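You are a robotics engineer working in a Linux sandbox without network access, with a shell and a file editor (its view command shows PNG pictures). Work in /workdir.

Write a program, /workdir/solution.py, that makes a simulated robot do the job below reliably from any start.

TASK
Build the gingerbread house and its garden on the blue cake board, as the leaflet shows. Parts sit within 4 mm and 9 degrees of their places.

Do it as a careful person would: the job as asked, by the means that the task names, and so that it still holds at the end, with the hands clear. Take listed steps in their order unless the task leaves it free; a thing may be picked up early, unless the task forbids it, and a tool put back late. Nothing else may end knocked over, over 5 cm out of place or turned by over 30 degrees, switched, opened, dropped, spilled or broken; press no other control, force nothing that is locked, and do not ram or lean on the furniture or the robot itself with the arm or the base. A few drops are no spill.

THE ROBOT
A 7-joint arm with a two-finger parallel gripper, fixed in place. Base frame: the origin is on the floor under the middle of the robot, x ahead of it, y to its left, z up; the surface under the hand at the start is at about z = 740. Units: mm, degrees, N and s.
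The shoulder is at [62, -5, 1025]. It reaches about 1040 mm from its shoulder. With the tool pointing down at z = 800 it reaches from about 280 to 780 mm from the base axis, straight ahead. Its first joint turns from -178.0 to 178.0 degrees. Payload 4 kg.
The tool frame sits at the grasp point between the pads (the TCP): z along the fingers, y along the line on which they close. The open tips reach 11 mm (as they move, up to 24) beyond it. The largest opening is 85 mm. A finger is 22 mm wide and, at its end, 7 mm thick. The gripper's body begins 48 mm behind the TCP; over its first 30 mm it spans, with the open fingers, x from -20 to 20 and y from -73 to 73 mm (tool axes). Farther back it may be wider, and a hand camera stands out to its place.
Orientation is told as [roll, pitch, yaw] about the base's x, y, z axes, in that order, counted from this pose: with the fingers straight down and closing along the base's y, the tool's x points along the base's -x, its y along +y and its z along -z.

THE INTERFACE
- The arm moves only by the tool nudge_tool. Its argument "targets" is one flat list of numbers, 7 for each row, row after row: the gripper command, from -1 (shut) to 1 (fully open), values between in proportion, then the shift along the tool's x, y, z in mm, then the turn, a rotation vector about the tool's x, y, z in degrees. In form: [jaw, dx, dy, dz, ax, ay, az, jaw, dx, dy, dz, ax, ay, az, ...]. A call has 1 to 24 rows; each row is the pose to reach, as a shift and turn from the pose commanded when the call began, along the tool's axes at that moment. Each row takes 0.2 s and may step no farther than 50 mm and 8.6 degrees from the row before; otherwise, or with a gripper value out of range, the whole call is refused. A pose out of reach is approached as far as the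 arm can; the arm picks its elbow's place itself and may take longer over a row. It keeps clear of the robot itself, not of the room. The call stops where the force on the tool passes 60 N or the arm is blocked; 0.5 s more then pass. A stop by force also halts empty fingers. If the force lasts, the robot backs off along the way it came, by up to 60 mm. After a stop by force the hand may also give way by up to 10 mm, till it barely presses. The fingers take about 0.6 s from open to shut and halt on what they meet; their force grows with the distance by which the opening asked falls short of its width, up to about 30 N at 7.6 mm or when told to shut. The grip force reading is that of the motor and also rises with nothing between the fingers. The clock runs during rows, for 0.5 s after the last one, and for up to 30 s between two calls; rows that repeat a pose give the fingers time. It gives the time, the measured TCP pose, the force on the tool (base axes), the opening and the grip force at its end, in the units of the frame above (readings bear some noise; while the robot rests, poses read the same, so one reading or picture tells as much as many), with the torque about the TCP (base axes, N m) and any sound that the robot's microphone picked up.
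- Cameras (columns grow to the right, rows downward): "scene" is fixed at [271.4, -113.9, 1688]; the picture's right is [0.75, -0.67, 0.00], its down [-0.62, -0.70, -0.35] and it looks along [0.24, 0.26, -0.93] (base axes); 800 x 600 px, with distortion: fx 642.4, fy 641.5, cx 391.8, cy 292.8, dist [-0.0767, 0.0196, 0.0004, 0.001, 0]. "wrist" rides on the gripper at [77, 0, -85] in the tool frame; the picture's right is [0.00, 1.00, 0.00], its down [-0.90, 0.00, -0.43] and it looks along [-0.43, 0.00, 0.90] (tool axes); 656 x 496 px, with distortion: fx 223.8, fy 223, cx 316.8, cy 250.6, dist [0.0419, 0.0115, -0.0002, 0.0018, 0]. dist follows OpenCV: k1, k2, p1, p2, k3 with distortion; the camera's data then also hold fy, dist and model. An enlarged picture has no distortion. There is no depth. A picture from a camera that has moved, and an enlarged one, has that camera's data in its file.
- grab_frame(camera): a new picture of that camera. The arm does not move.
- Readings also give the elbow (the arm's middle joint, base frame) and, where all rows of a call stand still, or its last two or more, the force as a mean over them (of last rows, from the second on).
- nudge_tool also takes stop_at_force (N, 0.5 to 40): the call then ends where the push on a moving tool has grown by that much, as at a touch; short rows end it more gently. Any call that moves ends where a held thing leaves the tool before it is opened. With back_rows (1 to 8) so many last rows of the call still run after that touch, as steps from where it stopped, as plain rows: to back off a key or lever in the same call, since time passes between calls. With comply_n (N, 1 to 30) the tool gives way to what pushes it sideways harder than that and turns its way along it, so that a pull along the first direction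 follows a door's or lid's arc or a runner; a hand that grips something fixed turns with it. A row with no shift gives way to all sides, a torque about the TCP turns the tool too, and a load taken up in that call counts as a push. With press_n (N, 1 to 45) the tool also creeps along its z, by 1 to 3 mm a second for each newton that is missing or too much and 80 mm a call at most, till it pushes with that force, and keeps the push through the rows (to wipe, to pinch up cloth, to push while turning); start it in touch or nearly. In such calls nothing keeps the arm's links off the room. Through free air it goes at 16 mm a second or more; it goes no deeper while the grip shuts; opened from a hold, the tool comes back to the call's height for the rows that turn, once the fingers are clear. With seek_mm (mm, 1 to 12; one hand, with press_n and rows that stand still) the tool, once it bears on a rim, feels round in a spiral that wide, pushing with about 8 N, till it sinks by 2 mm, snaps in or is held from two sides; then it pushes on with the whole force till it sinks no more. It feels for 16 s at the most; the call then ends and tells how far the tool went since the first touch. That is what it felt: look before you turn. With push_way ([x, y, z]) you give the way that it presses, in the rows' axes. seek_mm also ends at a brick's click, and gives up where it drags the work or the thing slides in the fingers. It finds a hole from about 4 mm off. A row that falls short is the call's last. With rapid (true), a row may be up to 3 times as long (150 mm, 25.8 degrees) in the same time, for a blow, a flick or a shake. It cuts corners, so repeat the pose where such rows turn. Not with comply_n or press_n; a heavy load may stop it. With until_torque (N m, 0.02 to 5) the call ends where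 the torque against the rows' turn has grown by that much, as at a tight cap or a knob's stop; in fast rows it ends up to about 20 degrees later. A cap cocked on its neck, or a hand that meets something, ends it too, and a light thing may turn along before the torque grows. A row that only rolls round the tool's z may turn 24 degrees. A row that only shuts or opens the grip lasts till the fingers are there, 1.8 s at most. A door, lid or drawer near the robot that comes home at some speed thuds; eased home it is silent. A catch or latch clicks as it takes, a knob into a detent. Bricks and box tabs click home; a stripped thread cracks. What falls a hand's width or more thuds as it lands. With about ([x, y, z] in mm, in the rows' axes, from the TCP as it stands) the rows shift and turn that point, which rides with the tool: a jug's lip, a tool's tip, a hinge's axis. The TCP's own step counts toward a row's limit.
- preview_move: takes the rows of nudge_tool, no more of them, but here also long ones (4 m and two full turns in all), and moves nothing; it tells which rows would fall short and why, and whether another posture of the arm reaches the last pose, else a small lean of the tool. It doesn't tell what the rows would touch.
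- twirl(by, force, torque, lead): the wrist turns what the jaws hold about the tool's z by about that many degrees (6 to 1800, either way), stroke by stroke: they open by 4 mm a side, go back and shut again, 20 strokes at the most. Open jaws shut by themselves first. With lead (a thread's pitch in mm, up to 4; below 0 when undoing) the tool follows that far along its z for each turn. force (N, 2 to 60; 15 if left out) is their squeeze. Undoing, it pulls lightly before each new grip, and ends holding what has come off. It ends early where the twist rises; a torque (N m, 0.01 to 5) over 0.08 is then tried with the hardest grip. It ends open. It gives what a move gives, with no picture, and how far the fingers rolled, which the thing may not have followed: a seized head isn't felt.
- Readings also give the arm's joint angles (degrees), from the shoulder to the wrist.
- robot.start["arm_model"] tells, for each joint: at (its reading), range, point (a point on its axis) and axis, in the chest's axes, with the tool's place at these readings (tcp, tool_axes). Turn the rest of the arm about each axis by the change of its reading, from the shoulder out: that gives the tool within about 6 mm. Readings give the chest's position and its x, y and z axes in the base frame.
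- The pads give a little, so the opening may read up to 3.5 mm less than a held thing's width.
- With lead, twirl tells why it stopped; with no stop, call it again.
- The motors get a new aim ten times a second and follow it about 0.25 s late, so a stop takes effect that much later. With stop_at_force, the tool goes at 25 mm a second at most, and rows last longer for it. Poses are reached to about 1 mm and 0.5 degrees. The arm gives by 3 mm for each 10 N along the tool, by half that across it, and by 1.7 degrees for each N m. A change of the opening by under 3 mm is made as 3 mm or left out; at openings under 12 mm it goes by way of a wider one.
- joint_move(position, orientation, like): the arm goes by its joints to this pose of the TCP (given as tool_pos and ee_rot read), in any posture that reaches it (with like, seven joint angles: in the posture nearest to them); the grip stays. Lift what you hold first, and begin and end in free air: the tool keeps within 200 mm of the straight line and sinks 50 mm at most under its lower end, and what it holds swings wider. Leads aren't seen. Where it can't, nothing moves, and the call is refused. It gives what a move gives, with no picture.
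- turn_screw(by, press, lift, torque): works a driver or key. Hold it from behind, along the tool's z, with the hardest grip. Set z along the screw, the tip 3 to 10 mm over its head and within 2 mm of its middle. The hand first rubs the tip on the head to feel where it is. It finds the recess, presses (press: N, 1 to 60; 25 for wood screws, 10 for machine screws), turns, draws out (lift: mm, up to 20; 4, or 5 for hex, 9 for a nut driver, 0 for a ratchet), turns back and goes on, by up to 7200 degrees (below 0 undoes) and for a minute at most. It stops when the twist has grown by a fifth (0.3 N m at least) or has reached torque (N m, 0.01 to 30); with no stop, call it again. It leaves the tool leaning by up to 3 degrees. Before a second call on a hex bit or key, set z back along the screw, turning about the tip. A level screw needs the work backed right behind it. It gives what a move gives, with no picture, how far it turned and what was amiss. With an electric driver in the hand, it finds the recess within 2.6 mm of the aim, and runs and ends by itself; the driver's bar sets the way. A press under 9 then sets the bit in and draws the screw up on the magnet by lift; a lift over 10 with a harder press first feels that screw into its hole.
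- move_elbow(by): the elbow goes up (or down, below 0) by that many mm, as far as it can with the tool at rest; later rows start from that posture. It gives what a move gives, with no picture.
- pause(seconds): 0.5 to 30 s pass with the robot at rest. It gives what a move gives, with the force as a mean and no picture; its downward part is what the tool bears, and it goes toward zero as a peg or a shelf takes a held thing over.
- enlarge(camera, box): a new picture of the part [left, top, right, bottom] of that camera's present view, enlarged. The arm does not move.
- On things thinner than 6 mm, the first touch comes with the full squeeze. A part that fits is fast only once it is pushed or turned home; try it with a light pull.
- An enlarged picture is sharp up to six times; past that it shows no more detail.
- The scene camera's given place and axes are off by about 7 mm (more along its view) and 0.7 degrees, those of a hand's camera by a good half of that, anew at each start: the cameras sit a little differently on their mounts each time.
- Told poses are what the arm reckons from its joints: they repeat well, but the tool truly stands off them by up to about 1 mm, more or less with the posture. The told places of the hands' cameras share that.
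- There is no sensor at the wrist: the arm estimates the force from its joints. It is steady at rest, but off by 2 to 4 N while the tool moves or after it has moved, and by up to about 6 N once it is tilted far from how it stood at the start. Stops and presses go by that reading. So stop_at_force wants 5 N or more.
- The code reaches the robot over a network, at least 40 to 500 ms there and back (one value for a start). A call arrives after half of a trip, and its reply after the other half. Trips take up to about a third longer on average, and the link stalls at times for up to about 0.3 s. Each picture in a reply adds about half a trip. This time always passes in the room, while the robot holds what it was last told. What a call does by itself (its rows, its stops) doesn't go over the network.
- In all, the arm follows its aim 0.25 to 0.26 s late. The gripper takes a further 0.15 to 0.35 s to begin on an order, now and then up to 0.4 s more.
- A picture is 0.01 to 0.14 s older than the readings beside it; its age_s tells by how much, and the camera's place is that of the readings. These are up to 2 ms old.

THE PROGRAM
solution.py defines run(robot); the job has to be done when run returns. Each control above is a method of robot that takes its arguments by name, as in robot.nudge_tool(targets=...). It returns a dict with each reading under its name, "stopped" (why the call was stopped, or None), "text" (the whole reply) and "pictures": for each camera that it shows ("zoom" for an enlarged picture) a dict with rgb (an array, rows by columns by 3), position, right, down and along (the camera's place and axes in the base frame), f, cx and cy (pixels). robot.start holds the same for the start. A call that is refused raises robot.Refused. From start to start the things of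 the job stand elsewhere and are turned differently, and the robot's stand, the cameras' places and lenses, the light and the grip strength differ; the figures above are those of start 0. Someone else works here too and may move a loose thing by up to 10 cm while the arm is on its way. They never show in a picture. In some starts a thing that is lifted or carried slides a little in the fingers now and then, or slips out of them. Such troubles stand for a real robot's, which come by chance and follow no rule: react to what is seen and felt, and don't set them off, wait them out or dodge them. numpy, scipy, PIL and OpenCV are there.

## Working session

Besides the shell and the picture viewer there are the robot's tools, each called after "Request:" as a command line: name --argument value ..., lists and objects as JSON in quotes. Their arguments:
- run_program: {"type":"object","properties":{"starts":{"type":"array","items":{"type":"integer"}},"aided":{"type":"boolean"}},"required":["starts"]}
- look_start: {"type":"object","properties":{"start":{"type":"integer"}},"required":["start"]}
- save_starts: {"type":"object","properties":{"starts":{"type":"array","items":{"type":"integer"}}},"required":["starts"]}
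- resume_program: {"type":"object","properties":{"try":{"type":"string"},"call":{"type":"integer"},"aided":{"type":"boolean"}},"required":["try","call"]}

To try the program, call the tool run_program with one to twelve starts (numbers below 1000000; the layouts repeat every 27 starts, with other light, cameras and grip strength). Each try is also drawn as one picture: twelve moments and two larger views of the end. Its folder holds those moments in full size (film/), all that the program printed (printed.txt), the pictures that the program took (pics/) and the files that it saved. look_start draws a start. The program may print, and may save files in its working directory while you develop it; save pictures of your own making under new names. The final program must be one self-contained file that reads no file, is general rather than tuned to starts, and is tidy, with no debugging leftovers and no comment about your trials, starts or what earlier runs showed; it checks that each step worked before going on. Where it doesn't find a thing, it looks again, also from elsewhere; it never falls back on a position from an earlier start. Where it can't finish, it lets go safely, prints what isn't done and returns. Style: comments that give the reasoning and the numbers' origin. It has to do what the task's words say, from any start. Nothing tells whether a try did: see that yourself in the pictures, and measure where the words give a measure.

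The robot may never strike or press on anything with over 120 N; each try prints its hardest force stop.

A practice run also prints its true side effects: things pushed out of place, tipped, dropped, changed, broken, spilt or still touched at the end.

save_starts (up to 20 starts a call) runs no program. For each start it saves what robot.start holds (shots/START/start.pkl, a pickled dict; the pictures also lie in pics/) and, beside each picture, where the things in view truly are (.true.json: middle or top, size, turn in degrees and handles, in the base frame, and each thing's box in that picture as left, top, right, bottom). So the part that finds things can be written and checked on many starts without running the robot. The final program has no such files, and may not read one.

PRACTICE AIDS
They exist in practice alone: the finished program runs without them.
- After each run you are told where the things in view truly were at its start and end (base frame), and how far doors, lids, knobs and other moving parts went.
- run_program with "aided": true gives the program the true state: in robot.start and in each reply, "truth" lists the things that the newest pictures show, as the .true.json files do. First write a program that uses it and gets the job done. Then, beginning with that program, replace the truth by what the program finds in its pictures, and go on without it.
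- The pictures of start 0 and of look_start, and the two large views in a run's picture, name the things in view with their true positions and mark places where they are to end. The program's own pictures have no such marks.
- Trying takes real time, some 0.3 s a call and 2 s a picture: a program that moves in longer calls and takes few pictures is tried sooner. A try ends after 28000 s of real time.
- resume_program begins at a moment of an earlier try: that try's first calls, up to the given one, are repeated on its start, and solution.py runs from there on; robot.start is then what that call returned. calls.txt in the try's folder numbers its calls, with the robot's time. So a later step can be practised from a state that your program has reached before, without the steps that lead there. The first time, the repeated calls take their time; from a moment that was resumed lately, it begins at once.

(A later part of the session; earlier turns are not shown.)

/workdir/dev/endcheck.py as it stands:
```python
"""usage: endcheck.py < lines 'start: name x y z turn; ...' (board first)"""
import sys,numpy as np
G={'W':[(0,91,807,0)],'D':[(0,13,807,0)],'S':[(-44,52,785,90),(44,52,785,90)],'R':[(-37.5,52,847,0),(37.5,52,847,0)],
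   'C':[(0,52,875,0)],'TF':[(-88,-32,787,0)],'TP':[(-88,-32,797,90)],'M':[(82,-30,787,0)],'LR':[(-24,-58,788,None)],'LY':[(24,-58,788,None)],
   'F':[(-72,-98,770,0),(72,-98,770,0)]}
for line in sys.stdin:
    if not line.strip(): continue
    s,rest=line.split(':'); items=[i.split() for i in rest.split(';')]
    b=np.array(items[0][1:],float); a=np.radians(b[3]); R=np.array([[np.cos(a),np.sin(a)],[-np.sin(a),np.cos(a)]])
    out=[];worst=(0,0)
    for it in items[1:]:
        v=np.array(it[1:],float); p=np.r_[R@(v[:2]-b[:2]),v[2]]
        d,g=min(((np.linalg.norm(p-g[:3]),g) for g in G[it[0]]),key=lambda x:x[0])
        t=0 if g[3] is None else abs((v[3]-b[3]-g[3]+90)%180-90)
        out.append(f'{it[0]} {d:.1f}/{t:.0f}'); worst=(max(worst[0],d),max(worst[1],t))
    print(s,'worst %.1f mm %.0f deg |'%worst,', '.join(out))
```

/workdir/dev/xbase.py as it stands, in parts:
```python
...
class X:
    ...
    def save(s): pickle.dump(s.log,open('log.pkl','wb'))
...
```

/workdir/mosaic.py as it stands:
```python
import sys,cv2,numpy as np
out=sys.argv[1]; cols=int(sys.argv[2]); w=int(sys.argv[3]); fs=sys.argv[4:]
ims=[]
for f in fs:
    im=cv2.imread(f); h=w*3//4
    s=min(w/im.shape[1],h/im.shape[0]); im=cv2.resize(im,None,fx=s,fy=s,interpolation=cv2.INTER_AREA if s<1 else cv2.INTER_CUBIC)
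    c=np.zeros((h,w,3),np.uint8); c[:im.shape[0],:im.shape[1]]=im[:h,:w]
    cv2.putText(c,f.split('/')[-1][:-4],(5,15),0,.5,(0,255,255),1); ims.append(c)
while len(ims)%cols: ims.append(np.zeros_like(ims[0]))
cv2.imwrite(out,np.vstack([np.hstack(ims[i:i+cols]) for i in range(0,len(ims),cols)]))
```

Request:
resume_program --try "047_start1000" --call 286 --aided true

```text
start 1000: the program ran to its end; ended at 727 s after 2 calls; force stops 0; side effects: none; picture: runs/050_start1000/film.png
truly, at the start (base frame, mm): blue cake board middle [206.0, 498.0, 754.0], turned 50.0 degrees; gingerbread window gable middle [149.0, 746.0, 803.0], turned -46.0 degrees; gingerbread door gable middle [182.0, 777.0, 803.0], turned -46.0 degrees; gingerbread side piece middle [-13.0, 590.0, 781.0], turned -46.0 degrees; gingerbread side piece middle [19.0, 621.0, 781.0], turned -46.0 degrees; gingerbread roof piece middle [351.0, 325.0, 762.0], turned 45.0 degrees; gingerbread roof piece middle [416.0, 390.0, 762.0], turned 45.0 degrees; gingerbread chimney middle [471.0, 446.0, 768.0], turned -45.0 degrees; forked tree half middle [84.0, 683.0, 783.0], turned -46.0 degrees; pointed tree half middle [117.0, 715.0, 793.0], turned -46.0 degrees; gingerbread figure middle [52.0, 652.0, 783.0], turned -46.0 degrees; red lollipop middle [504.0, 411.0, 784.0], turned -45.0 degrees; yellow lollipop middle [443.0, 514.0, 753.0], turned 25.0 degrees; gingerbread fence middle [276.0, 251.0, 766.0], turned -45.0 degrees; gingerbread fence middle [306.0, 281.0, 766.0], turned -45.0 degrees; slotted holder middle [84.0, 683.0, 749.0], turned -46.0 degrees
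truly, at the end (base frame, mm): blue cake board middle [206.0, 498.0, 754.0], turned 50.0 degrees; gingerbread window gable middle [136.0, 556.0, 807.0], turned -130.0 degrees; gingerbread door gable middle [196.0, 506.0, 807.0], turned -130.0 degrees; gingerbread roof piece middle [142.0, 502.0, 847.0], turned 50.0 degrees; gingerbread roof piece middle [189.0, 561.0, 847.0], turned 50.0 degrees; gingerbread chimney middle [165.0, 530.0, 876.0], turned -130.0 degrees; forked tree half middle [173.0, 410.0, 787.0], turned -130.0 degrees; pointed tree half middle [173.0, 410.0, 797.0], turned -40.0 degrees; gingerbread figure middle [281.0, 541.0, 787.0], turned -130.0 degrees; red lollipop middle [233.0, 441.0, 788.0], turned -25.0 degrees; yellow lollipop middle [265.0, 479.0, 788.0], turned -50.0 degrees; gingerbread fence middle [234.0, 379.0, 770.0], turned -130.0 degrees; gingerbread fence middle [327.0, 489.0, 770.0], turned -131.0 degrees; flat holder middle [375.0, 350.0, 752.0], turned -45.0 degrees; peg block middle [396.0, 141.0, 760.0], turned -45.0 degrees; folded t-shirt middle [541.0, 255.0, 771.0], turned -44.0 degrees
('gingerbread fence', -72) 1.2 mm, turn 0, tilt 0
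('gingerbread fence', 72) 1.2 mm, turn 1, tilt 0
('gingerbread side piece', -44) 0.9 mm, turn 0, tilt 0
('gingerbread side piece', 44) 0.5 mm, turn 1, tilt 0
('red lollipop', -24) 2.4 mm, turn 0, tilt 4
('yellow lollipop', 24) 0.9 mm, turn 0, tilt 0
```

Request:
resume_program --try "047_start1005" --call 275 --aided true

```text
start 1005: the program ran to its end; ended at 695 s after 2 calls; force stops 0; side effects: none; picture: runs/051_start1005/film.png
truly, at the start (base frame, mm): blue cake board middle [578.0, 207.0, 754.0], turned -88.0 degrees; gingerbread window gable middle [578.0, 429.0, 803.0], turned -92.0 degrees; gingerbread door gable middle [623.0, 427.0, 803.0], turned -92.0 degrees; gingerbread side piece middle [353.0, 436.0, 781.0], turned -92.0 degrees; gingerbread side piece middle [398.0, 435.0, 781.0], turned -92.0 degrees; gingerbread roof piece middle [478.0, -18.0, 762.0], turned 0.0 degrees; gingerbread roof piece middle [570.0, -18.0, 762.0], turned 0.0 degrees; gingerbread chimney middle [648.0, -18.0, 768.0], turned -90.0 degrees; forked tree half middle [488.0, 432.0, 783.0], turned -92.0 degrees; pointed tree half middle [533.0, 430.0, 793.0], turned -92.0 degrees; gingerbread figure middle [443.0, 433.0, 783.0], turned -92.0 degrees; red lollipop middle [647.0, -66.0, 784.0], turned -90.0 degrees; yellow lollipop middle [650.0, 27.0, 784.0], turned -90.0 degrees; gingerbread fence middle [373.0, -18.0, 766.0], turned -90.0 degrees; gingerbread fence middle [415.0, -18.0, 766.0], turned -90.0 degrees; slotted holder middle [488.0, 432.0, 749.0], turned -92.0 degrees
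truly, at the end (base frame, mm): blue cake board middle [578.0, 207.0, 754.0], turned -88.0 degrees; gingerbread window gable middle [669.0, 211.0, 807.0], turned -88.0 degrees; gingerbread door gable middle [591.0, 207.0, 807.0], turned -88.0 degrees; gingerbread roof piece middle [628.0, 246.0, 847.0], turned 93.0 degrees; gingerbread roof piece middle [631.0, 172.0, 847.0], turned 93.0 degrees; gingerbread chimney middle [630.0, 209.0, 875.0], turned 93.0 degrees; forked tree half middle [543.0, 293.0, 787.0], turned -88.0 degrees; pointed tree half middle [543.0, 293.0, 797.0], turned -178.0 degrees; gingerbread figure middle [551.0, 123.0, 787.0], turned -88.0 degrees; red lollipop middle [520.0, 229.0, 788.0], turned -42.0 degrees; yellow lollipop middle [521.0, 180.0, 788.0], turned -118.0 degrees; gingerbread fence middle [477.0, 275.0, 770.0], turned 92.0 degrees; gingerbread fence middle [483.0, 131.0, 770.0], turned 92.0 degrees; slotted holder middle [488.0, 432.0, 749.0], turned -92.0 degrees
('gingerbread fence', -72) 0.8 mm, turn 0, tilt 0
('gingerbread fence', 72) 0.8 mm, turn 0, tilt 0
('gingerbread side piece', -44) 0.6 mm, turn 0, tilt 0
('gingerbread side piece', 44) 1.5 mm, turn 0, tilt 0
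('red lollipop', -24) 0.8 mm, turn 0, tilt 2
('yellow lollipop', 24) 1.0 mm, turn 0, tilt 0
```

Request:
resume_program --try "048_start1006" --call 266 --aided true

```text
start 1006: the program ran to its end; ended at 589 s after 2 calls; force stops 0; side effects: none; picture: runs/052_start1006/film.png
truly, at the start (base frame, mm): blue cake board middle [263.0, 485.0, 754.0], turned -143.0 degrees; gingerbread window gable middle [187.0, 736.0, 803.0], turned -45.0 degrees; gingerbread door gable middle [219.0, 768.0, 803.0], turned -45.0 degrees; gingerbread side piece middle [28.0, 577.0, 781.0], turned -45.0 degrees; gingerbread side piece middle [60.0, 609.0, 781.0], turned -45.0 degrees; gingerbread roof piece middle [421.0, 325.0, 762.0], turned 45.0 degrees; gingerbread roof piece middle [486.0, 390.0, 762.0], turned 45.0 degrees; gingerbread chimney middle [542.0, 445.0, 768.0], turned -45.0 degrees; forked tree half middle [124.0, 672.0, 783.0], turned -45.0 degrees; pointed tree half middle [156.0, 704.0, 793.0], turned -45.0 degrees; gingerbread figure middle [92.0, 641.0, 783.0], turned -45.0 degrees; red lollipop middle [574.0, 411.0, 784.0], turned -45.0 degrees; yellow lollipop middle [511.0, 478.0, 784.0], turned -45.0 degrees; gingerbread fence middle [347.0, 251.0, 766.0], turned -45.0 degrees; gingerbread fence middle [377.0, 281.0, 766.0], turned -45.0 degrees; flat holder middle [446.0, 350.0, 752.0], turned -45.0 degrees
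truly, at the end (base frame, mm): blue cake board middle [263.0, 485.0, 754.0], turned -143.0 degrees; gingerbread window gable middle [317.0, 412.0, 807.0], turned -144.0 degrees; gingerbread door gable middle [271.0, 475.0, 807.0], turned -144.0 degrees; gingerbread side piece middle [259.0, 418.0, 785.0], turned -53.0 degrees; gingerbread roof piece middle [324.0, 467.0, 847.0], turned 36.0 degrees; gingerbread roof piece middle [265.0, 421.0, 847.0], turned 37.0 degrees; gingerbread chimney middle [295.0, 443.0, 875.0], turned 36.0 degrees; forked tree half middle [315.0, 564.0, 787.0], turned -143.0 degrees; pointed tree half middle [315.0, 564.0, 797.0], turned -53.0 degrees; gingerbread figure middle [179.0, 460.0, 787.0], turned -144.0 degrees; red lollipop middle [246.0, 544.0, 788.0], turned -8.0 degrees; yellow lollipop middle [210.0, 519.0, 788.0], turned -52.0 degrees; gingerbread fence middle [148.0, 522.0, 770.0], turned 36.0 degrees; slotted holder middle [124.0, 672.0, 749.0], turned -45.0 degrees; flat holder middle [446.0, 350.0, 752.0], turned -45.0 degrees; dolly peg middle [-36.0, 672.0, 747.0], turned -40.0 degrees
('gingerbread fence', -72) 1.5 mm, turn 0, tilt 0
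('gingerbread fence', 72) 2.5 mm, turn 1, tilt 0
('gingerbread side piece', -44) 0.4 mm, turn 1, tilt 0
('gingerbread side piece', 44) 1.0 mm, turn 0, tilt 0
('red lollipop', -24) 2.2 mm, turn 0, tilt 6
('yellow lollipop', 24) 2.4 mm, turn 0, tilt 3
```

Request:
resume_program --try "048_start1007" --call 279 --aided true

```text
start 1007: the program ran to its end; ended at 683 s after 2 calls; force stops 0; side effects: none; picture: runs/053_start1007/film.png
truly, at the start (base frame, mm): blue cake board middle [532.0, 266.0, 754.0], turned -92.0 degrees; gingerbread window gable middle [603.0, 488.0, 803.0], turned -90.0 degrees; gingerbread door gable middle [648.0, 488.0, 803.0], turned -90.0 degrees; gingerbread side piece middle [378.0, 488.0, 781.0], turned -90.0 degrees; gingerbread side piece middle [423.0, 488.0, 781.0], turned -90.0 degrees; gingerbread roof piece middle [478.0, 32.0, 762.0], turned 0.0 degrees; gingerbread roof piece middle [570.0, 32.0, 762.0], turned 0.0 degrees; gingerbread chimney middle [648.0, 32.0, 768.0], turned -90.0 degrees; forked tree half middle [513.0, 488.0, 783.0], turned -90.0 degrees; pointed tree half middle [558.0, 488.0, 793.0], turned -90.0 degrees; gingerbread figure middle [468.0, 488.0, 783.0], turned -90.0 degrees; red lollipop middle [647.0, -16.0, 784.0], turned -90.0 degrees; yellow lollipop middle [640.0, 128.0, 747.0], turned -80.0 degrees; gingerbread fence middle [373.0, 32.0, 766.0], turned -90.0 degrees; gingerbread fence middle [415.0, 32.0, 766.0], turned -90.0 degrees; peg block middle [380.0, -130.0, 760.0], turned -90.0 degrees
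truly, at the end (base frame, mm): blue cake board middle [532.0, 266.0, 754.0], turned -92.0 degrees; gingerbread window gable middle [622.0, 262.0, 807.0], turned -92.0 degrees; gingerbread door gable middle [544.0, 266.0, 807.0], turned -92.0 degrees; gingerbread side piece middle [585.0, 308.0, 785.0], turned 178.0 degrees; gingerbread side piece middle [581.0, 221.0, 785.0], turned 178.0 degrees; gingerbread roof piece middle [585.0, 301.0, 847.0], turned 88.0 degrees; gingerbread roof piece middle [582.0, 227.0, 847.0], turned 88.0 degrees; gingerbread chimney middle [584.0, 264.0, 875.0], turned -92.0 degrees; forked tree half middle [504.0, 355.0, 787.0], turned -92.0 degrees; pointed tree half middle [504.0, 355.0, 797.0], turned 177.0 degrees; gingerbread figure middle [499.0, 185.0, 787.0], turned -92.0 degrees; red lollipop middle [475.0, 294.0, 788.0], turned -47.0 degrees; yellow lollipop middle [470.0, 246.0, 788.0], turned -46.0 degrees; gingerbread fence middle [437.0, 342.0, 770.0], turned -92.0 degrees; gingerbread fence middle [431.0, 199.0, 770.0], turned -92.0 degrees; flat holder middle [513.0, 32.0, 752.0], turned -90.0 degrees
('gingerbread fence', -72) 0.8 mm, turn 0, tilt 0
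('gingerbread fence', 72) 1.6 mm, turn 0, tilt 0
('gingerbread side piece', -44) 0.5 mm, turn 0, tilt 0
('gingerbread side piece', 44) 1.6 mm, turn 0, tilt 0
('red lollipop', -24) 2.0 mm, turn 0, tilt 3
('yellow lollipop', 24) 3.8 mm, turn 0, tilt 6
```

Request:
resume_program --try "048_start1008" --call 284 --aided true

```text
start 1008: the program ran to its end; ended at 743 s after 2 calls; force stops 0; side effects: none; picture: runs/054_start1008/film.png
truly, at the start (base frame, mm): blue cake board middle [319.0, 552.0, 754.0], turned -43.0 degrees; gingerbread window gable middle [171.0, 718.0, 803.0], turned -49.0 degrees; gingerbread door gable middle [205.0, 748.0, 803.0], turned -49.0 degrees; gingerbread side piece middle [2.0, 570.0, 781.0], turned -49.0 degrees; gingerbread side piece middle [36.0, 600.0, 781.0], turned -49.0 degrees; gingerbread roof piece middle [421.0, 325.0, 762.0], turned 45.0 degrees; gingerbread roof piece middle [486.0, 390.0, 762.0], turned 45.0 degrees; gingerbread chimney middle [542.0, 446.0, 768.0], turned -45.0 degrees; forked tree half middle [104.0, 659.0, 783.0], turned -49.0 degrees; pointed tree half middle [137.0, 689.0, 793.0], turned -49.0 degrees; gingerbread figure middle [70.0, 629.0, 783.0], turned -49.0 degrees; red lollipop middle [574.0, 411.0, 784.0], turned -45.0 degrees; yellow lollipop middle [486.0, 483.0, 753.0], turned 5.0 degrees; gingerbread fence middle [347.0, 251.0, 766.0], turned -45.0 degrees; gingerbread fence middle [377.0, 281.0, 766.0], turned -45.0 degrees; dolly peg middle [-36.0, 672.0, 747.0], turned -40.0 degrees
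truly, at the end (base frame, mm): blue cake board middle [319.0, 552.0, 754.0], turned -43.0 degrees; gingerbread window gable middle [382.0, 618.0, 807.0], turned -43.0 degrees; gingerbread door gable middle [328.0, 561.0, 807.0], turned -43.0 degrees; gingerbread side piece middle [323.0, 620.0, 785.0], turned -133.0 degrees; gingerbread roof piece middle [328.0, 615.0, 847.0], turned 137.0 degrees; gingerbread roof piece middle [383.0, 564.0, 847.0], turned 137.0 degrees; gingerbread chimney middle [355.0, 590.0, 875.0], turned 137.0 degrees; forked tree half middle [233.0, 588.0, 787.0], turned -43.0 degrees; pointed tree half middle [234.0, 589.0, 797.0], turned -133.0 degrees; gingerbread figure middle [360.0, 473.0, 787.0], turned -43.0 degrees; red lollipop middle [259.0, 525.0, 788.0], turned -12.0 degrees; yellow lollipop middle [295.0, 491.0, 788.0], turned 11.0 degrees; gingerbread fence middle [200.0, 529.0, 770.0], turned 137.0 degrees; gingerbread fence middle [305.0, 430.0, 770.0], turned 137.0 degrees; slotted holder middle [103.0, 659.0, 749.0], turned -49.0 degrees; dolly peg middle [-36.0, 672.0, 747.0], turned -40.0 degrees
('gingerbread fence', -72) 0.7 mm, turn 0, tilt 0
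('gingerbread fence', 72) 1.2 mm, turn 0, tilt 0
('gingerbread side piece', -44) 0.7 mm, turn 0, tilt 0
('gingerbread side piece', 44) 1.7 mm, turn 0, tilt 0
('red lollipop', -24) 3.0 mm, turn 0, tilt 6
('yellow lollipop', 24) 3.0 mm, turn 0, tilt 6
```

Request:
resume_program --try "048_start1009" --call 382 --aided true

```text
start 1009: the program ran to its end; ended at 850 s after 2 calls; force stops 0; side effects: none; picture: runs/055_start1009/film.png
truly, at the start (base frame, mm): blue cake board middle [334.0, 502.0, 754.0], turned -44.0 degrees; gingerbread window gable middle [223.0, 701.0, 803.0], turned -45.0 degrees; gingerbread door gable middle [254.0, 733.0, 803.0], turned -45.0 degrees; gingerbread side piece middle [64.0, 542.0, 781.0], turned -45.0 degrees; gingerbread side piece middle [95.0, 573.0, 781.0], turned -45.0 degrees; gingerbread roof piece middle [457.0, 290.0, 762.0], turned 45.0 degrees; gingerbread roof piece middle [522.0, 355.0, 762.0], turned 45.0 degrees; gingerbread chimney middle [595.0, 472.0, 751.0], turned 118.0 degrees; forked tree half middle [159.0, 637.0, 783.0], turned -45.0 degrees; pointed tree half middle [191.0, 669.0, 793.0], turned -45.0 degrees; gingerbread figure middle [127.0, 605.0, 783.0], turned -45.0 degrees; red lollipop middle [610.0, 376.0, 784.0], turned -45.0 degrees; yellow lollipop middle [521.0, 439.0, 755.0], turned 42.0 degrees; gingerbread fence middle [383.0, 216.0, 766.0], turned -45.0 degrees; gingerbread fence middle [412.0, 245.0, 766.0], turned -45.0 degrees; peg block middle [502.0, 106.0, 760.0], turned -45.0 degrees
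truly, at the end (base frame, mm): blue cake board middle [334.0, 502.0, 754.0], turned -44.0 degrees; gingerbread window gable middle [398.0, 567.0, 807.0], turned 136.0 degrees; gingerbread door gable middle [343.0, 511.0, 807.0], turned -44.0 degrees; gingerbread roof piece middle [344.0, 566.0, 847.0], turned 136.0 degrees; gingerbread roof piece middle [397.0, 513.0, 847.0], turned 136.0 degrees; gingerbread chimney middle [371.0, 539.0, 875.0], turned 136.0 degrees; forked tree half middle [249.0, 540.0, 787.0], turned -44.0 degrees; pointed tree half middle [249.0, 540.0, 797.0], turned -134.0 degrees; gingerbread figure middle [373.0, 423.0, 787.0], turned -44.0 degrees; red lollipop middle [277.0, 477.0, 788.0], turned -14.0 degrees; yellow lollipop middle [311.0, 443.0, 788.0], turned 149.0 degrees; gingerbread fence middle [215.0, 481.0, 770.0], turned 136.0 degrees; gingerbread fence middle [318.0, 381.0, 770.0], turned 136.0 degrees; dolly peg middle [-1.0, 637.0, 747.0], turned -40.0 degrees; slotted holder middle [159.0, 637.0, 749.0], turned -45.0 degrees
('gingerbread fence', -72) 1.0 mm, turn 0, tilt 0
('gingerbread fence', 72) 0.6 mm, turn 0, tilt 0
('gingerbread side piece', -44) 0.5 mm, turn 0, tilt 0
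('gingerbread side piece', 44) 0.3 mm, turn 0, tilt 0
('red lollipop', -24) 0.6 mm, turn 0, tilt 0
('yellow lollipop', 24) 0.6 mm, turn 0, tilt 0
```

Request:
resume_program --try "048_start1010" --call 290 --aided true

```text
start 1010: the program ran to its end; ended at 561 s after 2 calls; force stops 0; side effects: none; picture: runs/056_start1010/film.png
truly, at the start (base frame, mm): blue cake board middle [529.0, 258.0, 754.0], turned -86.0 degrees; gingerbread window gable middle [531.0, 483.0, 803.0], turned -93.0 degrees; gingerbread door gable middle [576.0, 481.0, 803.0], turned -93.0 degrees; gingerbread side piece middle [306.0, 494.0, 781.0], turned -93.0 degrees; gingerbread side piece middle [351.0, 492.0, 781.0], turned -93.0 degrees; gingerbread roof piece middle [416.0, 38.0, 762.0], turned 0.0 degrees; gingerbread roof piece middle [508.0, 37.0, 762.0], turned 0.0 degrees; gingerbread chimney middle [586.0, 37.0, 768.0], turned -90.0 degrees; forked tree half middle [441.0, 487.0, 783.0], turned -93.0 degrees; pointed tree half middle [486.0, 485.0, 793.0], turned -93.0 degrees; gingerbread figure middle [396.0, 490.0, 783.0], turned -93.0 degrees; red lollipop middle [585.0, -11.0, 784.0], turned -90.0 degrees; yellow lollipop middle [587.0, 82.0, 784.0], turned -90.0 degrees; gingerbread fence middle [311.0, 38.0, 766.0], turned -90.0 degrees; gingerbread fence middle [353.0, 38.0, 766.0], turned -90.0 degrees; folded t-shirt middle [513.0, -153.0, 771.0], turned -89.0 degrees
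truly, at the end (base frame, mm): blue cake board middle [529.0, 258.0, 754.0], turned -86.0 degrees; gingerbread window gable middle [620.0, 264.0, 807.0], turned -86.0 degrees; gingerbread door gable middle [542.0, 259.0, 807.0], turned -86.0 degrees; gingerbread side piece middle [579.0, 305.0, 785.0], turned -176.0 degrees; gingerbread side piece middle [585.0, 217.0, 785.0], turned -176.0 degrees; gingerbread roof piece middle [579.0, 298.0, 847.0], turned 94.0 degrees; gingerbread roof piece middle [583.0, 224.0, 847.0], turned 94.0 degrees; gingerbread chimney middle [581.0, 261.0, 875.0], turned -86.0 degrees; forked tree half middle [492.0, 343.0, 787.0], turned -86.0 degrees; pointed tree half middle [492.0, 343.0, 797.0], turned -176.0 degrees; gingerbread figure middle [504.0, 174.0, 787.0], turned -86.0 degrees; red lollipop middle [471.0, 281.0, 788.0], turned -56.0 degrees; yellow lollipop middle [474.0, 233.0, 788.0], turned -71.0 degrees; gingerbread fence middle [427.0, 323.0, 770.0], turned -86.0 degrees; gingerbread fence middle [436.0, 180.0, 770.0], turned -86.0 degrees; flat holder middle [451.0, 37.0, 752.0], turned -90.0 degrees
('gingerbread fence', -72) 0.8 mm, turn 0, tilt 0
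('gingerbread fence', 72) 0.7 mm, turn 0, tilt 0
('gingerbread side piece', -44) 1.3 mm, turn 0, tilt 0
('gingerbread side piece', 44) 1.3 mm, turn 0, tilt 0
('red lollipop', -24) 3.5 mm, turn 0, tilt 6
('yellow lollipop', 24) 3.2 mm, turn 0, tilt 5
```

Request:
resume_program --try "048_start1011" --call 275 --aided true

```text
start 1011: the program ran to its end; ended at 600 s after 2 calls; force stops 0; side effects: none; picture: runs/057_start1011/film.png
truly, at the start (base frame, mm): blue cake board middle [421.0, 309.0, 754.0], turned 179.0 degrees; gingerbread window gable middle [583.0, 540.0, 803.0], turned -84.0 degrees; gingerbread door gable middle [627.0, 545.0, 803.0], turned -84.0 degrees; gingerbread side piece middle [359.0, 516.0, 781.0], turned -84.0 degrees; gingerbread side piece middle [404.0, 521.0, 781.0], turned -84.0 degrees; gingerbread roof piece middle [428.0, 82.0, 762.0], turned 0.0 degrees; gingerbread roof piece middle [520.0, 82.0, 762.0], turned 0.0 degrees; gingerbread chimney middle [644.0, 89.0, 763.0], turned -55.0 degrees; forked tree half middle [493.0, 531.0, 783.0], turned -84.0 degrees; pointed tree half middle [538.0, 535.0, 793.0], turned -84.0 degrees; gingerbread figure middle [448.0, 526.0, 783.0], turned -84.0 degrees; red lollipop middle [597.0, 34.0, 784.0], turned -90.0 degrees; yellow lollipop middle [599.0, 127.0, 784.0], turned -90.0 degrees; gingerbread fence middle [323.0, 82.0, 766.0], turned -90.0 degrees; gingerbread fence middle [365.0, 82.0, 766.0], turned -90.0 degrees; flat holder middle [463.0, 82.0, 752.0], turned -90.0 degrees
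truly, at the end (base frame, mm): blue cake board middle [421.0, 309.0, 754.0], turned 179.0 degrees; gingerbread window gable middle [420.0, 218.0, 807.0], turned 179.0 degrees; gingerbread door gable middle [421.0, 296.0, 807.0], turned 180.0 degrees; gingerbread side piece middle [377.0, 258.0, 785.0], turned -90.0 degrees; gingerbread roof piece middle [458.0, 257.0, 847.0], turned -1.0 degrees; gingerbread roof piece middle [383.0, 258.0, 847.0], turned -1.0 degrees; gingerbread chimney middle [421.0, 257.0, 875.0], turned -1.0 degrees; forked tree half middle [509.0, 341.0, 787.0], turned 179.0 degrees; pointed tree half middle [510.0, 341.0, 797.0], turned -91.0 degrees; gingerbread figure middle [339.0, 341.0, 787.0], turned 179.0 degrees; red lollipop middle [446.0, 367.0, 788.0], turned -46.0 degrees; yellow lollipop middle [398.0, 368.0, 788.0], turned -60.0 degrees; gingerbread fence middle [495.0, 407.0, 770.0], turned 179.0 degrees; gingerbread fence middle [350.0, 408.0, 770.0], turned 180.0 degrees; slotted holder middle [493.0, 531.0, 749.0], turned -84.0 degrees; flat holder middle [463.0, 82.0, 752.0], turned -90.0 degrees
('gingerbread fence', -72) 1.3 mm, turn 0, tilt 0
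('gingerbread fence', 72) 0.8 mm, turn 1, tilt 0
('gingerbread side piece', -44) 2.0 mm, turn 1, tilt 0
('gingerbread side piece', 44) 0.9 mm, turn 1, tilt 0
('red lollipop', -24) 0.4 mm, turn 0, tilt 0
('yellow lollipop', 24) 0.6 mm, turn 0, tilt 0
```

```bash
cd /workdir; cp bak/solution_final_047.py solution.py; md5sum solution.py; ls runs/048_start1009/pics | wc -l; ls runs/048_start1009/pics | grep -v json | head -40 | tr '\n' ' '
```

```text
c6d4635bcf0009f5475dea8a5d6d2d4c  solution.py
256
000_scene.png 000_wrist.png 006_zoom.png 008_zoom.png 011_zoom.png 014_zoom.png 016_zoom.png 020_zoom.png 026_zoom.png 029_zoom.png 031_zoom.png 034_zoom.png 036_zoom.png 039_zoom.png 046_zoom.png 049_zoom.png 054_zoom.png 056_zoom.png 059_zoom.png 061_zoom.png 064_zoom.png 071_zoom.png 073_zoom.png 078_zoom.png 080_zoom.png 083_zoom.png 085_zoom.png 089_zoom.png 095_zoom.png 097_zoom.png 102_zoom.png 104_zoom.png 106_zoom.png 109_zoom.png 111_zoom.png 118_zoom.png 120_zoom.png 125_zoom.png 127_zoom.png 129_zoom.png 
```

Request:
run_program --starts '[1012,1013,1014,1015,1016,1017]'

```text
start 1012: the program ran to its end; ended at 642 s after 274 calls; force stops 0; side effects: none; picture: runs/058_start1012/film.png
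truly, at the start (base frame, mm): blue cake board middle [474.0, 269.0, 754.0], turned 7.0 degrees; gingerbread window gable middle [583.0, 501.0, 803.0], turned -89.0 degrees; gingerbread door gable middle [628.0, 501.0, 803.0], turned -89.0 degrees; gingerbread side piece middle [358.0, 497.0, 781.0], turned -89.0 degrees; gingerbread side piece middle [403.0, 497.0, 781.0], turned -89.0 degrees; gingerbread roof piece middle [478.0, 32.0, 762.0], turned 0.0 degrees; gingerbread roof piece middle [570.0, 32.0, 762.0], turned 0.0 degrees; gingerbread chimney middle [648.0, 32.0, 768.0], turned -90.0 degrees; forked tree half middle [493.0, 499.0, 783.0], turned -89.0 degrees; pointed tree half middle [538.0, 500.0, 793.0], turned -89.0 degrees; gingerbread figure middle [448.0, 498.0, 783.0], turned -89.0 degrees; red lollipop middle [687.0, 106.0, 748.0], turned 37.0 degrees; yellow lollipop middle [650.0, 77.0, 784.0], turned -90.0 degrees; gingerbread fence middle [373.0, 32.0, 766.0], turned -90.0 degrees; gingerbread fence middle [415.0, 32.0, 766.0], turned -90.0 degrees; dolly peg middle [400.0, 601.0, 747.0], turned -85.0 degrees
truly, at the end (base frame, mm): blue cake board middle [475.0, 269.0, 754.0], turned 7.0 degrees; gingerbread window gable middle [463.0, 360.0, 807.0], turned -173.0 degrees; gingerbread door gable middle [473.0, 282.0, 807.0], turned -173.0 degrees; gingerbread side piece middle [424.0, 316.0, 785.0], turned -83.0 degrees; gingerbread side piece middle [512.0, 327.0, 785.0], turned -83.0 degrees; gingerbread roof piece middle [431.0, 316.0, 847.0], turned 7.0 degrees; gingerbread roof piece middle [505.0, 326.0, 847.0], turned 7.0 degrees; gingerbread chimney middle [468.0, 322.0, 875.0], turned -173.0 degrees; forked tree half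 middle [391.0, 227.0, 787.0], turned -173.0 degrees; pointed tree half middle [391.0, 227.0, 797.0], turned -83.0 degrees; gingerbread figure middle [559.0, 249.0, 787.0], turned -173.0 degrees; red lollipop middle [455.0, 209.0, 788.0], turned -177.0 degrees; yellow lollipop middle [507.0, 217.0, 788.0], turned -82.0 degrees; gingerbread fence middle [415.0, 163.0, 770.0], turned -173.0 degrees; gingerbread fence middle [558.0, 180.0, 770.0], turned -173.0 degrees
All parts are in their places.

start 1013: the program ran to its end; ended at 631 s after 283 calls; force stops 0; side effects: none; picture: runs/058_start1013/film.png
truly, at the start (base frame, mm): blue cake board middle [583.0, 222.0, 754.0], turned -91.0 degrees; gingerbread window gable middle [641.0, 445.0, 803.0], turned -91.0 degrees; gingerbread door gable middle [686.0, 444.0, 803.0], turned -91.0 degrees; gingerbread side piece middle [416.0, 447.0, 781.0], turned -91.0 degrees; gingerbread side piece middle [461.0, 447.0, 781.0], turned -91.0 degrees; gingerbread roof piece middle [510.0, -6.0, 762.0], turned -3.0 degrees; gingerbread roof piece middle [602.0, -11.0, 762.0], turned -3.0 degrees; gingerbread chimney middle [666.0, -12.0, 768.0], turned 5.0 degrees; forked tree half middle [551.0, 446.0, 783.0], turned -91.0 degrees; pointed tree half middle [596.0, 445.0, 793.0], turned -91.0 degrees; gingerbread figure middle [506.0, 446.0, 783.0], turned -91.0 degrees; red lollipop middle [676.0, -63.0, 784.0], turned -93.0 degrees; yellow lollipop middle [706.0, 39.0, 753.0], turned 152.0 degrees; gingerbread fence middle [405.0, -1.0, 766.0], turned -93.0 degrees; gingerbread fence middle [447.0, -3.0, 766.0], turned -93.0 degrees; dolly peg middle [450.0, 551.0, 747.0], turned -85.0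 degrees
truly, at the end (base frame, mm): blue cake board middle [583.0, 222.0, 754.0], turned -91.0 degrees; gingerbread window gable middle [674.0, 219.0, 807.0], turned -91.0 degrees; gingerbread door gable middle [596.0, 222.0, 807.0], turned -91.0 degrees; gingerbread roof piece middle [636.0, 258.0, 847.0], turned 88.0 degrees; gingerbread roof piece middle [635.0, 183.0, 847.0], turned 88.0 degrees; gingerbread chimney middle [635.0, 220.0, 875.0], turned 88.0 degrees; forked tree half middle [553.0, 310.0, 787.0], turned -91.0 degrees; pointed tree half middle [554.0, 309.0, 797.0], turned 179.0 degrees; gingerbread figure middle [551.0, 140.0, 787.0], turned -91.0 degrees; red lollipop middle [523.0, 248.0, 788.0], turned -61.0 degrees; yellow lollipop middle [523.0, 198.0, 788.0], turned 134.0 degrees; gingerbread fence middle [487.0, 295.0, 770.0], turned -91.0 degrees; gingerbread fence middle [484.0, 152.0, 770.0], turned -91.0 degrees
All parts are in their places.

start 1014: the program ran to its end; ended at 708 s after 304 calls; force stops 0; side effects: none; picture: runs/058_start1014/film.png
truly, at the start (base frame, mm): blue cake board middle [293.0, 524.0, 754.0], turned -43.0 degrees; gingerbread window gable middle [168.0, 729.0, 803.0], turned -46.0 degrees; gingerbread door gable middle [200.0, 760.0, 803.0], turned -46.0 degrees; gingerbread side piece middle [7.0, 571.0, 781.0], turned -46.0 degrees; gingerbread side piece middle [39.0, 603.0, 781.0], turned -46.0 degrees; gingerbread roof piece middle [386.0, 290.0, 762.0], turned 45.0 degrees; gingerbread roof piece middle [451.0, 355.0, 762.0], turned 45.0 degrees; gingerbread chimney middle [506.0, 410.0, 768.0], turned -45.0 degrees; forked tree half middle [104.0, 666.0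, 783.0], turned -46.0 degrees; pointed tree half middle [136.0, 697.0, 793.0], turned -46.0 degrees; gingerbread figure middle [72.0, 634.0, 783.0], turned -46.0 degrees; red lollipop middle [539.0, 376.0, 784.0], turned -45.0 degrees; yellow lollipop middle [499.0, 476.0, 752.0], turned 116.0 degrees; gingerbread fence middle [312.0, 216.0, 766.0], turned -45.0 degrees; gingerbread fence middle [342.0, 245.0, 766.0], turned -45.0 degrees; slotted holder middle [104.0, 666.0, 749.0], turned -46.0 degrees
truly, at the end (base frame, mm): blue cake board middle [293.0, 524.0, 754.0], turned -43.0 degrees; gingerbread window gable middle [356.0, 590.0, 807.0], turned -43.0 degrees; gingerbread door gable middle [303.0, 533.0, 807.0], turned -43.0 degrees; gingerbread roof piece middle [303.0, 588.0, 847.0], turned 137.0 degrees; gingerbread roof piece middle [356.0, 536.0, 847.0], turned 137.0 degrees; gingerbread chimney middle [329.0, 562.0, 875.0], turned 137.0 degrees; forked tree half middle [208.0, 561.0, 787.0], turned -43.0 degrees; pointed tree half middle [209.0, 561.0, 797.0], turned -134.0 degrees; gingerbread figure middle [333.0, 445.0, 787.0], turned -43.0 degrees; red lollipop middle [233.0, 497.0, 788.0], turned 1.0 degrees; yellow lollipop middle [269.0, 467.0, 788.0], turned 128.0 degrees; gingerbread fence middle [174.0, 503.0, 770.0], turned 137.0 degrees; gingerbread fence middle [279.0, 403.0, 770.0], turned 137.0 degrees; dolly peg middle [-71.0, 637.0, 747.0], turned -40.0 degrees
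All parts are in their places.

start 1015: the program ran to its end; ended at 627 s after 291 calls; force stops 0; side effects: none; picture: runs/058_start1015/film.png
truly, at the start (base frame, mm): blue cake board middle [537.0, 121.0, 754.0], turned -88.0 degrees; gingerbread window gable middle [603.0, 338.0, 803.0], turned -90.0 degrees; gingerbread door gable middle [648.0, 338.0, 803.0], turned -90.0 degrees; gingerbread side piece middle [378.0, 338.0, 781.0], turned -90.0 degrees; gingerbread side piece middle [423.0, 338.0, 781.0], turned -90.0 degrees; gingerbread roof piece middle [496.0, -112.0, 762.0], turned 1.0 degrees; gingerbread roof piece middle [588.0, -110.0, 762.0], turned 1.0 degrees; gingerbread chimney middle [666.0, -109.0, 768.0], turned -89.0 degrees; forked tree half middle [513.0, 338.0, 783.0], turned -90.0 degrees; pointed tree half middle [558.0, 338.0, 793.0], turned -90.0 degrees; gingerbread figure middle [468.0, 338.0, 783.0], turned -90.0 degrees; red lollipop middle [666.0, -157.0, 784.0], turned -89.0 degrees; yellow lollipop middle [667.0, -64.0, 784.0], turned -89.0 degrees; gingerbread fence middle [391.0, -114.0, 766.0], turned -89.0 degrees; gingerbread fence middle [433.0, -113.0, 766.0], turned -89.0 degrees; flat holder middle [531.0, -111.0, 752.0], turned -89.0 degrees
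truly, at the end (base frame, mm): blue cake board middle [537.0, 121.0, 754.0], turned -88.0 degrees; gingerbread window gable middle [628.0, 124.0, 807.0], turned -88.0 degrees; gingerbread door gable middle [550.0, 121.0, 807.0], turned -88.0 degrees; gingerbread side piece middle [591.0, 79.0, 785.0], turned -178.0 degrees; gingerbread roof piece middle [588.0, 160.0, 847.0], turned -88.0 degrees; gingerbread roof piece middle [590.0, 85.0, 847.0], turned 92.0 degrees; gingerbread chimney middle [589.0, 122.0, 875.0], turned 92.0 degrees; forked tree half middle [503.0, 207.0, 787.0], turned -88.0 degrees; pointed tree half middle [503.0, 208.0, 797.0], turned -178.0 degrees; gingerbread figure middle [510.0, 37.0, 787.0], turned 92.0 degrees; red lollipop middle [478.0, 141.0, 788.0], turned -58.0 degrees; yellow lollipop middle [480.0, 97.0, 788.0], turned -87.0 degrees; gingerbread fence middle [437.0, 190.0, 770.0], turned 92.0 degrees; gingerbread fence middle [442.0, 46.0, 770.0], turned 92.0 degrees; slotted holder middle [513.0, 338.0, 749.0], turned -90.0 degrees; dolly peg middle [400.0, 451.0, 747.0], turned -85.0 degrees
All parts are in their places.

start 1016: the program ran to its end; ended at 709 s after 321 calls; force stops 0; side effects: none; picture: runs/058_start1016/film.png
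truly, at the start (base frame, mm): blue cake board middle [238.0, 464.0, 754.0], turned 38.0 degrees; gingerbread window gable middle [160.0, 700.0, 803.0], turned -47.0 degrees; gingerbread door gable middle [193.0, 731.0, 803.0], turned -47.0 degrees; gingerbread side piece middle [-4.0, 546.0, 781.0], turned -47.0 degrees; gingerbread side piece middle [28.0, 577.0, 781.0], turned -47.0 degrees; gingerbread roof piece middle [386.0, 290.0, 762.0], turned 45.0 degrees; gingerbread roof piece middle [451.0, 355.0, 762.0], turned 45.0 degrees; gingerbread chimney middle [551.0, 424.0, 758.0], turned -45.0 degrees; forked tree half middle [94.0, 638.0, 783.0], turned -47.0 degrees; pointed tree half middle [127.0, 669.0, 793.0], turned -47.0 degrees; gingerbread figure middle [61.0, 608.0, 783.0], turned -47.0 degrees; red lollipop middle [508.0, 463.0, 752.0], turned 143.0 degrees; yellow lollipop middle [486.0, 411.0, 760.0], turned 119.0 degrees; gingerbread fence middle [312.0, 216.0, 766.0], turned -45.0 degrees; gingerbread fence middle [341.0, 245.0, 766.0], turned -45.0 degrees; flat holder middle [411.0, 315.0, 752.0], turned -45.0 degrees
truly, at the end (base frame, mm): blue cake board middle [238.0, 464.0, 754.0], turned 38.0 degrees; gingerbread window gable middle [182.0, 537.0, 807.0], turned -142.0 degrees; gingerbread door gable middle [229.0, 474.0, 807.0], turned -142.0 degrees; gingerbread side piece middle [170.0, 479.0, 785.0], turned -52.0 degrees; gingerbread side piece middle [240.0, 533.0, 785.0], turned -52.0 degrees; gingerbread roof piece middle [177.0, 482.0, 847.0], turned 37.0 degrees; gingerbread roof piece middle [235.0, 528.0, 847.0], turned 37.0 degrees; gingerbread chimney middle [206.0, 505.0, 875.0], turned 37.0 degrees; forked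 tree half middle [187.0, 385.0, 787.0], turned -142.0 degrees; pointed tree half middle [187.0, 385.0, 797.0], turned -52.0 degrees; gingerbread figure middle [321.0, 490.0, 787.0], turned -142.0 degrees; red lollipop middle [256.0, 406.0, 788.0], turned -137.0 degrees; yellow lollipop middle [295.0, 432.0, 788.0], turned -101.0 degrees; gingerbread fence middle [241.0, 343.0, 770.0], turned 38.0 degrees; gingerbread fence middle [355.0, 431.0, 770.0], turned 38.0 degrees; slotted holder middle [94.0, 638.0, 749.0], turned -47.0 degrees
All parts are in their places.

start 1017: the program ran to its end; ended at 682 s after 282 calls; force stops 0; side effects: none; picture: runs/058_start1017/film.png
truly, at the start (base frame, mm): blue cake board middle [460.0, 249.0, 754.0], turned -91.0 degrees; gingerbread window gable middle [578.0, 487.0, 803.0], turned -91.0 degrees; gingerbread door gable middle [623.0, 486.0, 803.0], turned -91.0 degrees; gingerbread side piece middle [353.0, 491.0, 781.0], turned -91.0 degrees; gingerbread side piece middle [398.0, 490.0, 781.0], turned -91.0 degrees; gingerbread roof piece middle [428.0, 32.0, 762.0], turned 0.0 degrees; gingerbread roof piece middle [520.0, 32.0, 762.0], turned 0.0 degrees; gingerbread chimney middle [598.0, 32.0, 768.0], turned -90.0 degrees; forked tree half middle [488.0, 488.0, 783.0], turned -91.0 degrees; pointed tree half middle [533.0, 488.0, 793.0], turned -91.0 degrees; gingerbread figure middle [443.0, 489.0, 783.0], turned -91.0 degrees; red lollipop middle [597.0, -15.0, 784.0], turned -90.0 degrees; yellow lollipop middle [664.0, 112.0, 748.0], turned 60.0 degrees; gingerbread fence middle [323.0, 32.0, 766.0], turned -90.0 degrees; gingerbread fence middle [365.0, 32.0, 766.0],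 turned -90.0 degrees; dolly peg middle [350.0, 601.0, 747.0], turned -85.0 degrees
truly, at the end (base frame, mm): blue cake board middle [460.0, 249.0, 754.0], turned -91.0 degrees; gingerbread window gable middle [551.0, 247.0, 807.0], turned -91.0 degrees; gingerbread door gable middle [473.0, 248.0, 807.0], turned -91.0 degrees; gingerbread roof piece middle [513.0, 285.0, 847.0], turned -91.0 degrees; gingerbread roof piece middle [510.0, 210.0, 847.0], turned 89.0 degrees; gingerbread chimney middle [512.0, 248.0, 875.0], turned -91.0 degrees; forked tree half middle [430.0, 337.0, 787.0], turned -91.0 degrees; pointed tree half middle [430.0, 338.0, 797.0], turned 179.0 degrees; gingerbread figure middle [428.0, 167.0, 787.0], turned -91.0 degrees; red lollipop middle [402.0, 274.0, 788.0], turned -47.0 degrees; yellow lollipop middle [400.0, 226.0, 788.0], turned -145.0 degrees; gingerbread fence middle [364.0, 323.0, 770.0], turned -92.0 degrees; gingerbread fence middle [360.0, 179.0, 770.0], turned -91.0 degrees
All parts are in their places.
```

```bash
cd /workdir; P=runs/048_start1009/pics; python mosaic.py /tmp/m.jpg 4 1400 $P/039_zoom.png $P/046_zoom.png $P/049_zoom.png $P/054_zoom.png $P/056_zoom.png $P/059_zoom.png $P/061_zoom.png $P/064_zoom.png $P/078_zoom.png $P/080_zoom.png $P/083_zoom.png $P/085_zoom.png; ls -la /tmp/m.jpg
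```

```text
-rw-r--r-- 1 agent agent 3850154 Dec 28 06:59 /tmp/m.jpg
```

View /tmp/m.jpg

```text
read_image /tmp/m.jpg failed: ret.returncode=1, ret.stderr=b'convert: the picture is 5600x3150 pixels; each side may be at most 4096\n'
```

```bash
cd /workdir; python dev/endcheck.py <<'EOF'
1012: B 475 269 754 7; W 463 360 807 -173; D 473 282 807 -173; S 424 316 785 -83; S 512 327 785 -83; R 431 316 847 7; R 505 326 847 7; C 468 322 875 -173; TF 391 227 787 -173; TP 391 227 797 -83; M 559 249 787 -173; LR 455 209 788 0; LY 507 217 788 0; F 415 163 770 -173; F 558 180 770 -173
1013: B 583 222 754 -91; W 674 219 807 -91; D 596 222 807 -91; R 636 258 847 88; R 635 183 847 88; C 635 220 875 88; TF 553 310 787 -91; TP 554 309 797 179; M 551 140 787 -91; LR 523 248 788 0; LY 523 198 788 0; F 487 295 770 -91; F 484 152 770 -91
1014: B 293 524 754 -43; W 356 590 807 -43; D 303 533 807 -43; R 303 588 847 137; R 356 536 847 137; C 329 562 875 137; TF 208 561 787 -43; TP 209 561 797 -134; M 333 445 787 -43; LR 233 497 788 0; LY 269 467 788 0; F 174 503 770 137; F 279 403 770 137
1015: B 537 121 754 -88; W 628 124 807 -88; D 550 121 807 -88; S 591 79 785 -178; R 588 160 847 -88; R 590 85 847 92; C 589 122 875 92; TF 503 207 787 -88; TP 503 208 797 -178; M 510 37 787 92; LR 478 141 788 0; LY 480 97 788 0; F 437 190 770 92; F 442 46 770 92
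1016: B 238 464 754 38; W 182 537 807 -142; D 229 474 807 -142; S 170 479 785 -52; S 240 533 785 -52; R 177 482 847 37; R 235 528 847 37; C 206 505 875 37; TF 187 385 787 -142; TP 187 385 797 -52; M 321 490 787 -142; LR 256 406 788 0; LY 295 432 788 0; F 241 343 770 38; F 355 431 770 38
1017: B 460 249 754 -91; W 551 247 807 -91; D 473 248 807 -91; R 513 285 847 -91; R 510 210 847 89; C 512 248 875 -91; TF 430 337 787 -91; TP 430 338 797 179; M 428 167 787 -91; LR 402 274 788 0; LY 400 226 788 0; F 364 323 770 -92; F 360 179 770 -91
EOF
```

```text
1012 worst 3.3 mm 0 deg | W 1.1/0, D 0.4/0, S 1.2/0, S 1.1/0, R 0.4/0, R 1.2/0, C 1.5/0, TF 0.7/0, TP 0.7/0, M 1.1/0, LR 3.3/0, LY 2.9/0, F 0.5/0, F 0.6/0
1013 worst 2.6 mm 1 deg | W 1.4/0, D 0.2/0, R 0.7/1, R 0.9/1, C 1.1/1, TF 0.7/0, TP 2.1/0, M 0.8/0, LR 2.6/0, LY 1.9/0, F 1.0/0, F 0.4/0
1014 worst 3.0 mm 1 deg | W 1.1/0, D 1.2/0, R 2.0/0, R 0.5/0, C 0.5/0, TF 1.2/0, TP 2.2/1, M 1.2/0, LR 3.0/0, LY 2.7/0, F 1.6/0, F 0.3/0
1015 worst 2.0 mm 0 deg | W 0.2/0, D 0.5/0, S 0.5/0, R 0.4/0, R 0.4/0, C 0.8/0, TF 1.3/0, TP 1.1/0, M 1.0/0, LR 2.0/0, LY 2.0/0, F 0.6/0, F 0.6/0
1016 worst 2.8 mm 1 deg | W 1.3/0, D 1.0/0, S 1.7/0, S 1.1/0, R 0.6/1, R 0.5/1, C 0.0/1, TF 1.4/0, TP 1.4/0, M 0.8/0, LR 2.8/0, LY 2.6/0, F 0.8/0, F 0.1/0
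1017 worst 1.6 mm 1 deg | W 0.4/0, D 0.8/0, R 0.7/0, R 1.5/0, C 0.1/0, TF 0.7/0, TP 0.6/0, M 0.8/0, LR 0.4/0, LY 1.6/0, F 0.8/1, F 0.8/0
```

```bash
cd /workdir; python -c "
from PIL import Image
im=Image.open('/tmp/m.jpg'); im.resize((1500,844)).save('/tmp/m2.jpg',quality=88)"
```

```text
(no output)
```

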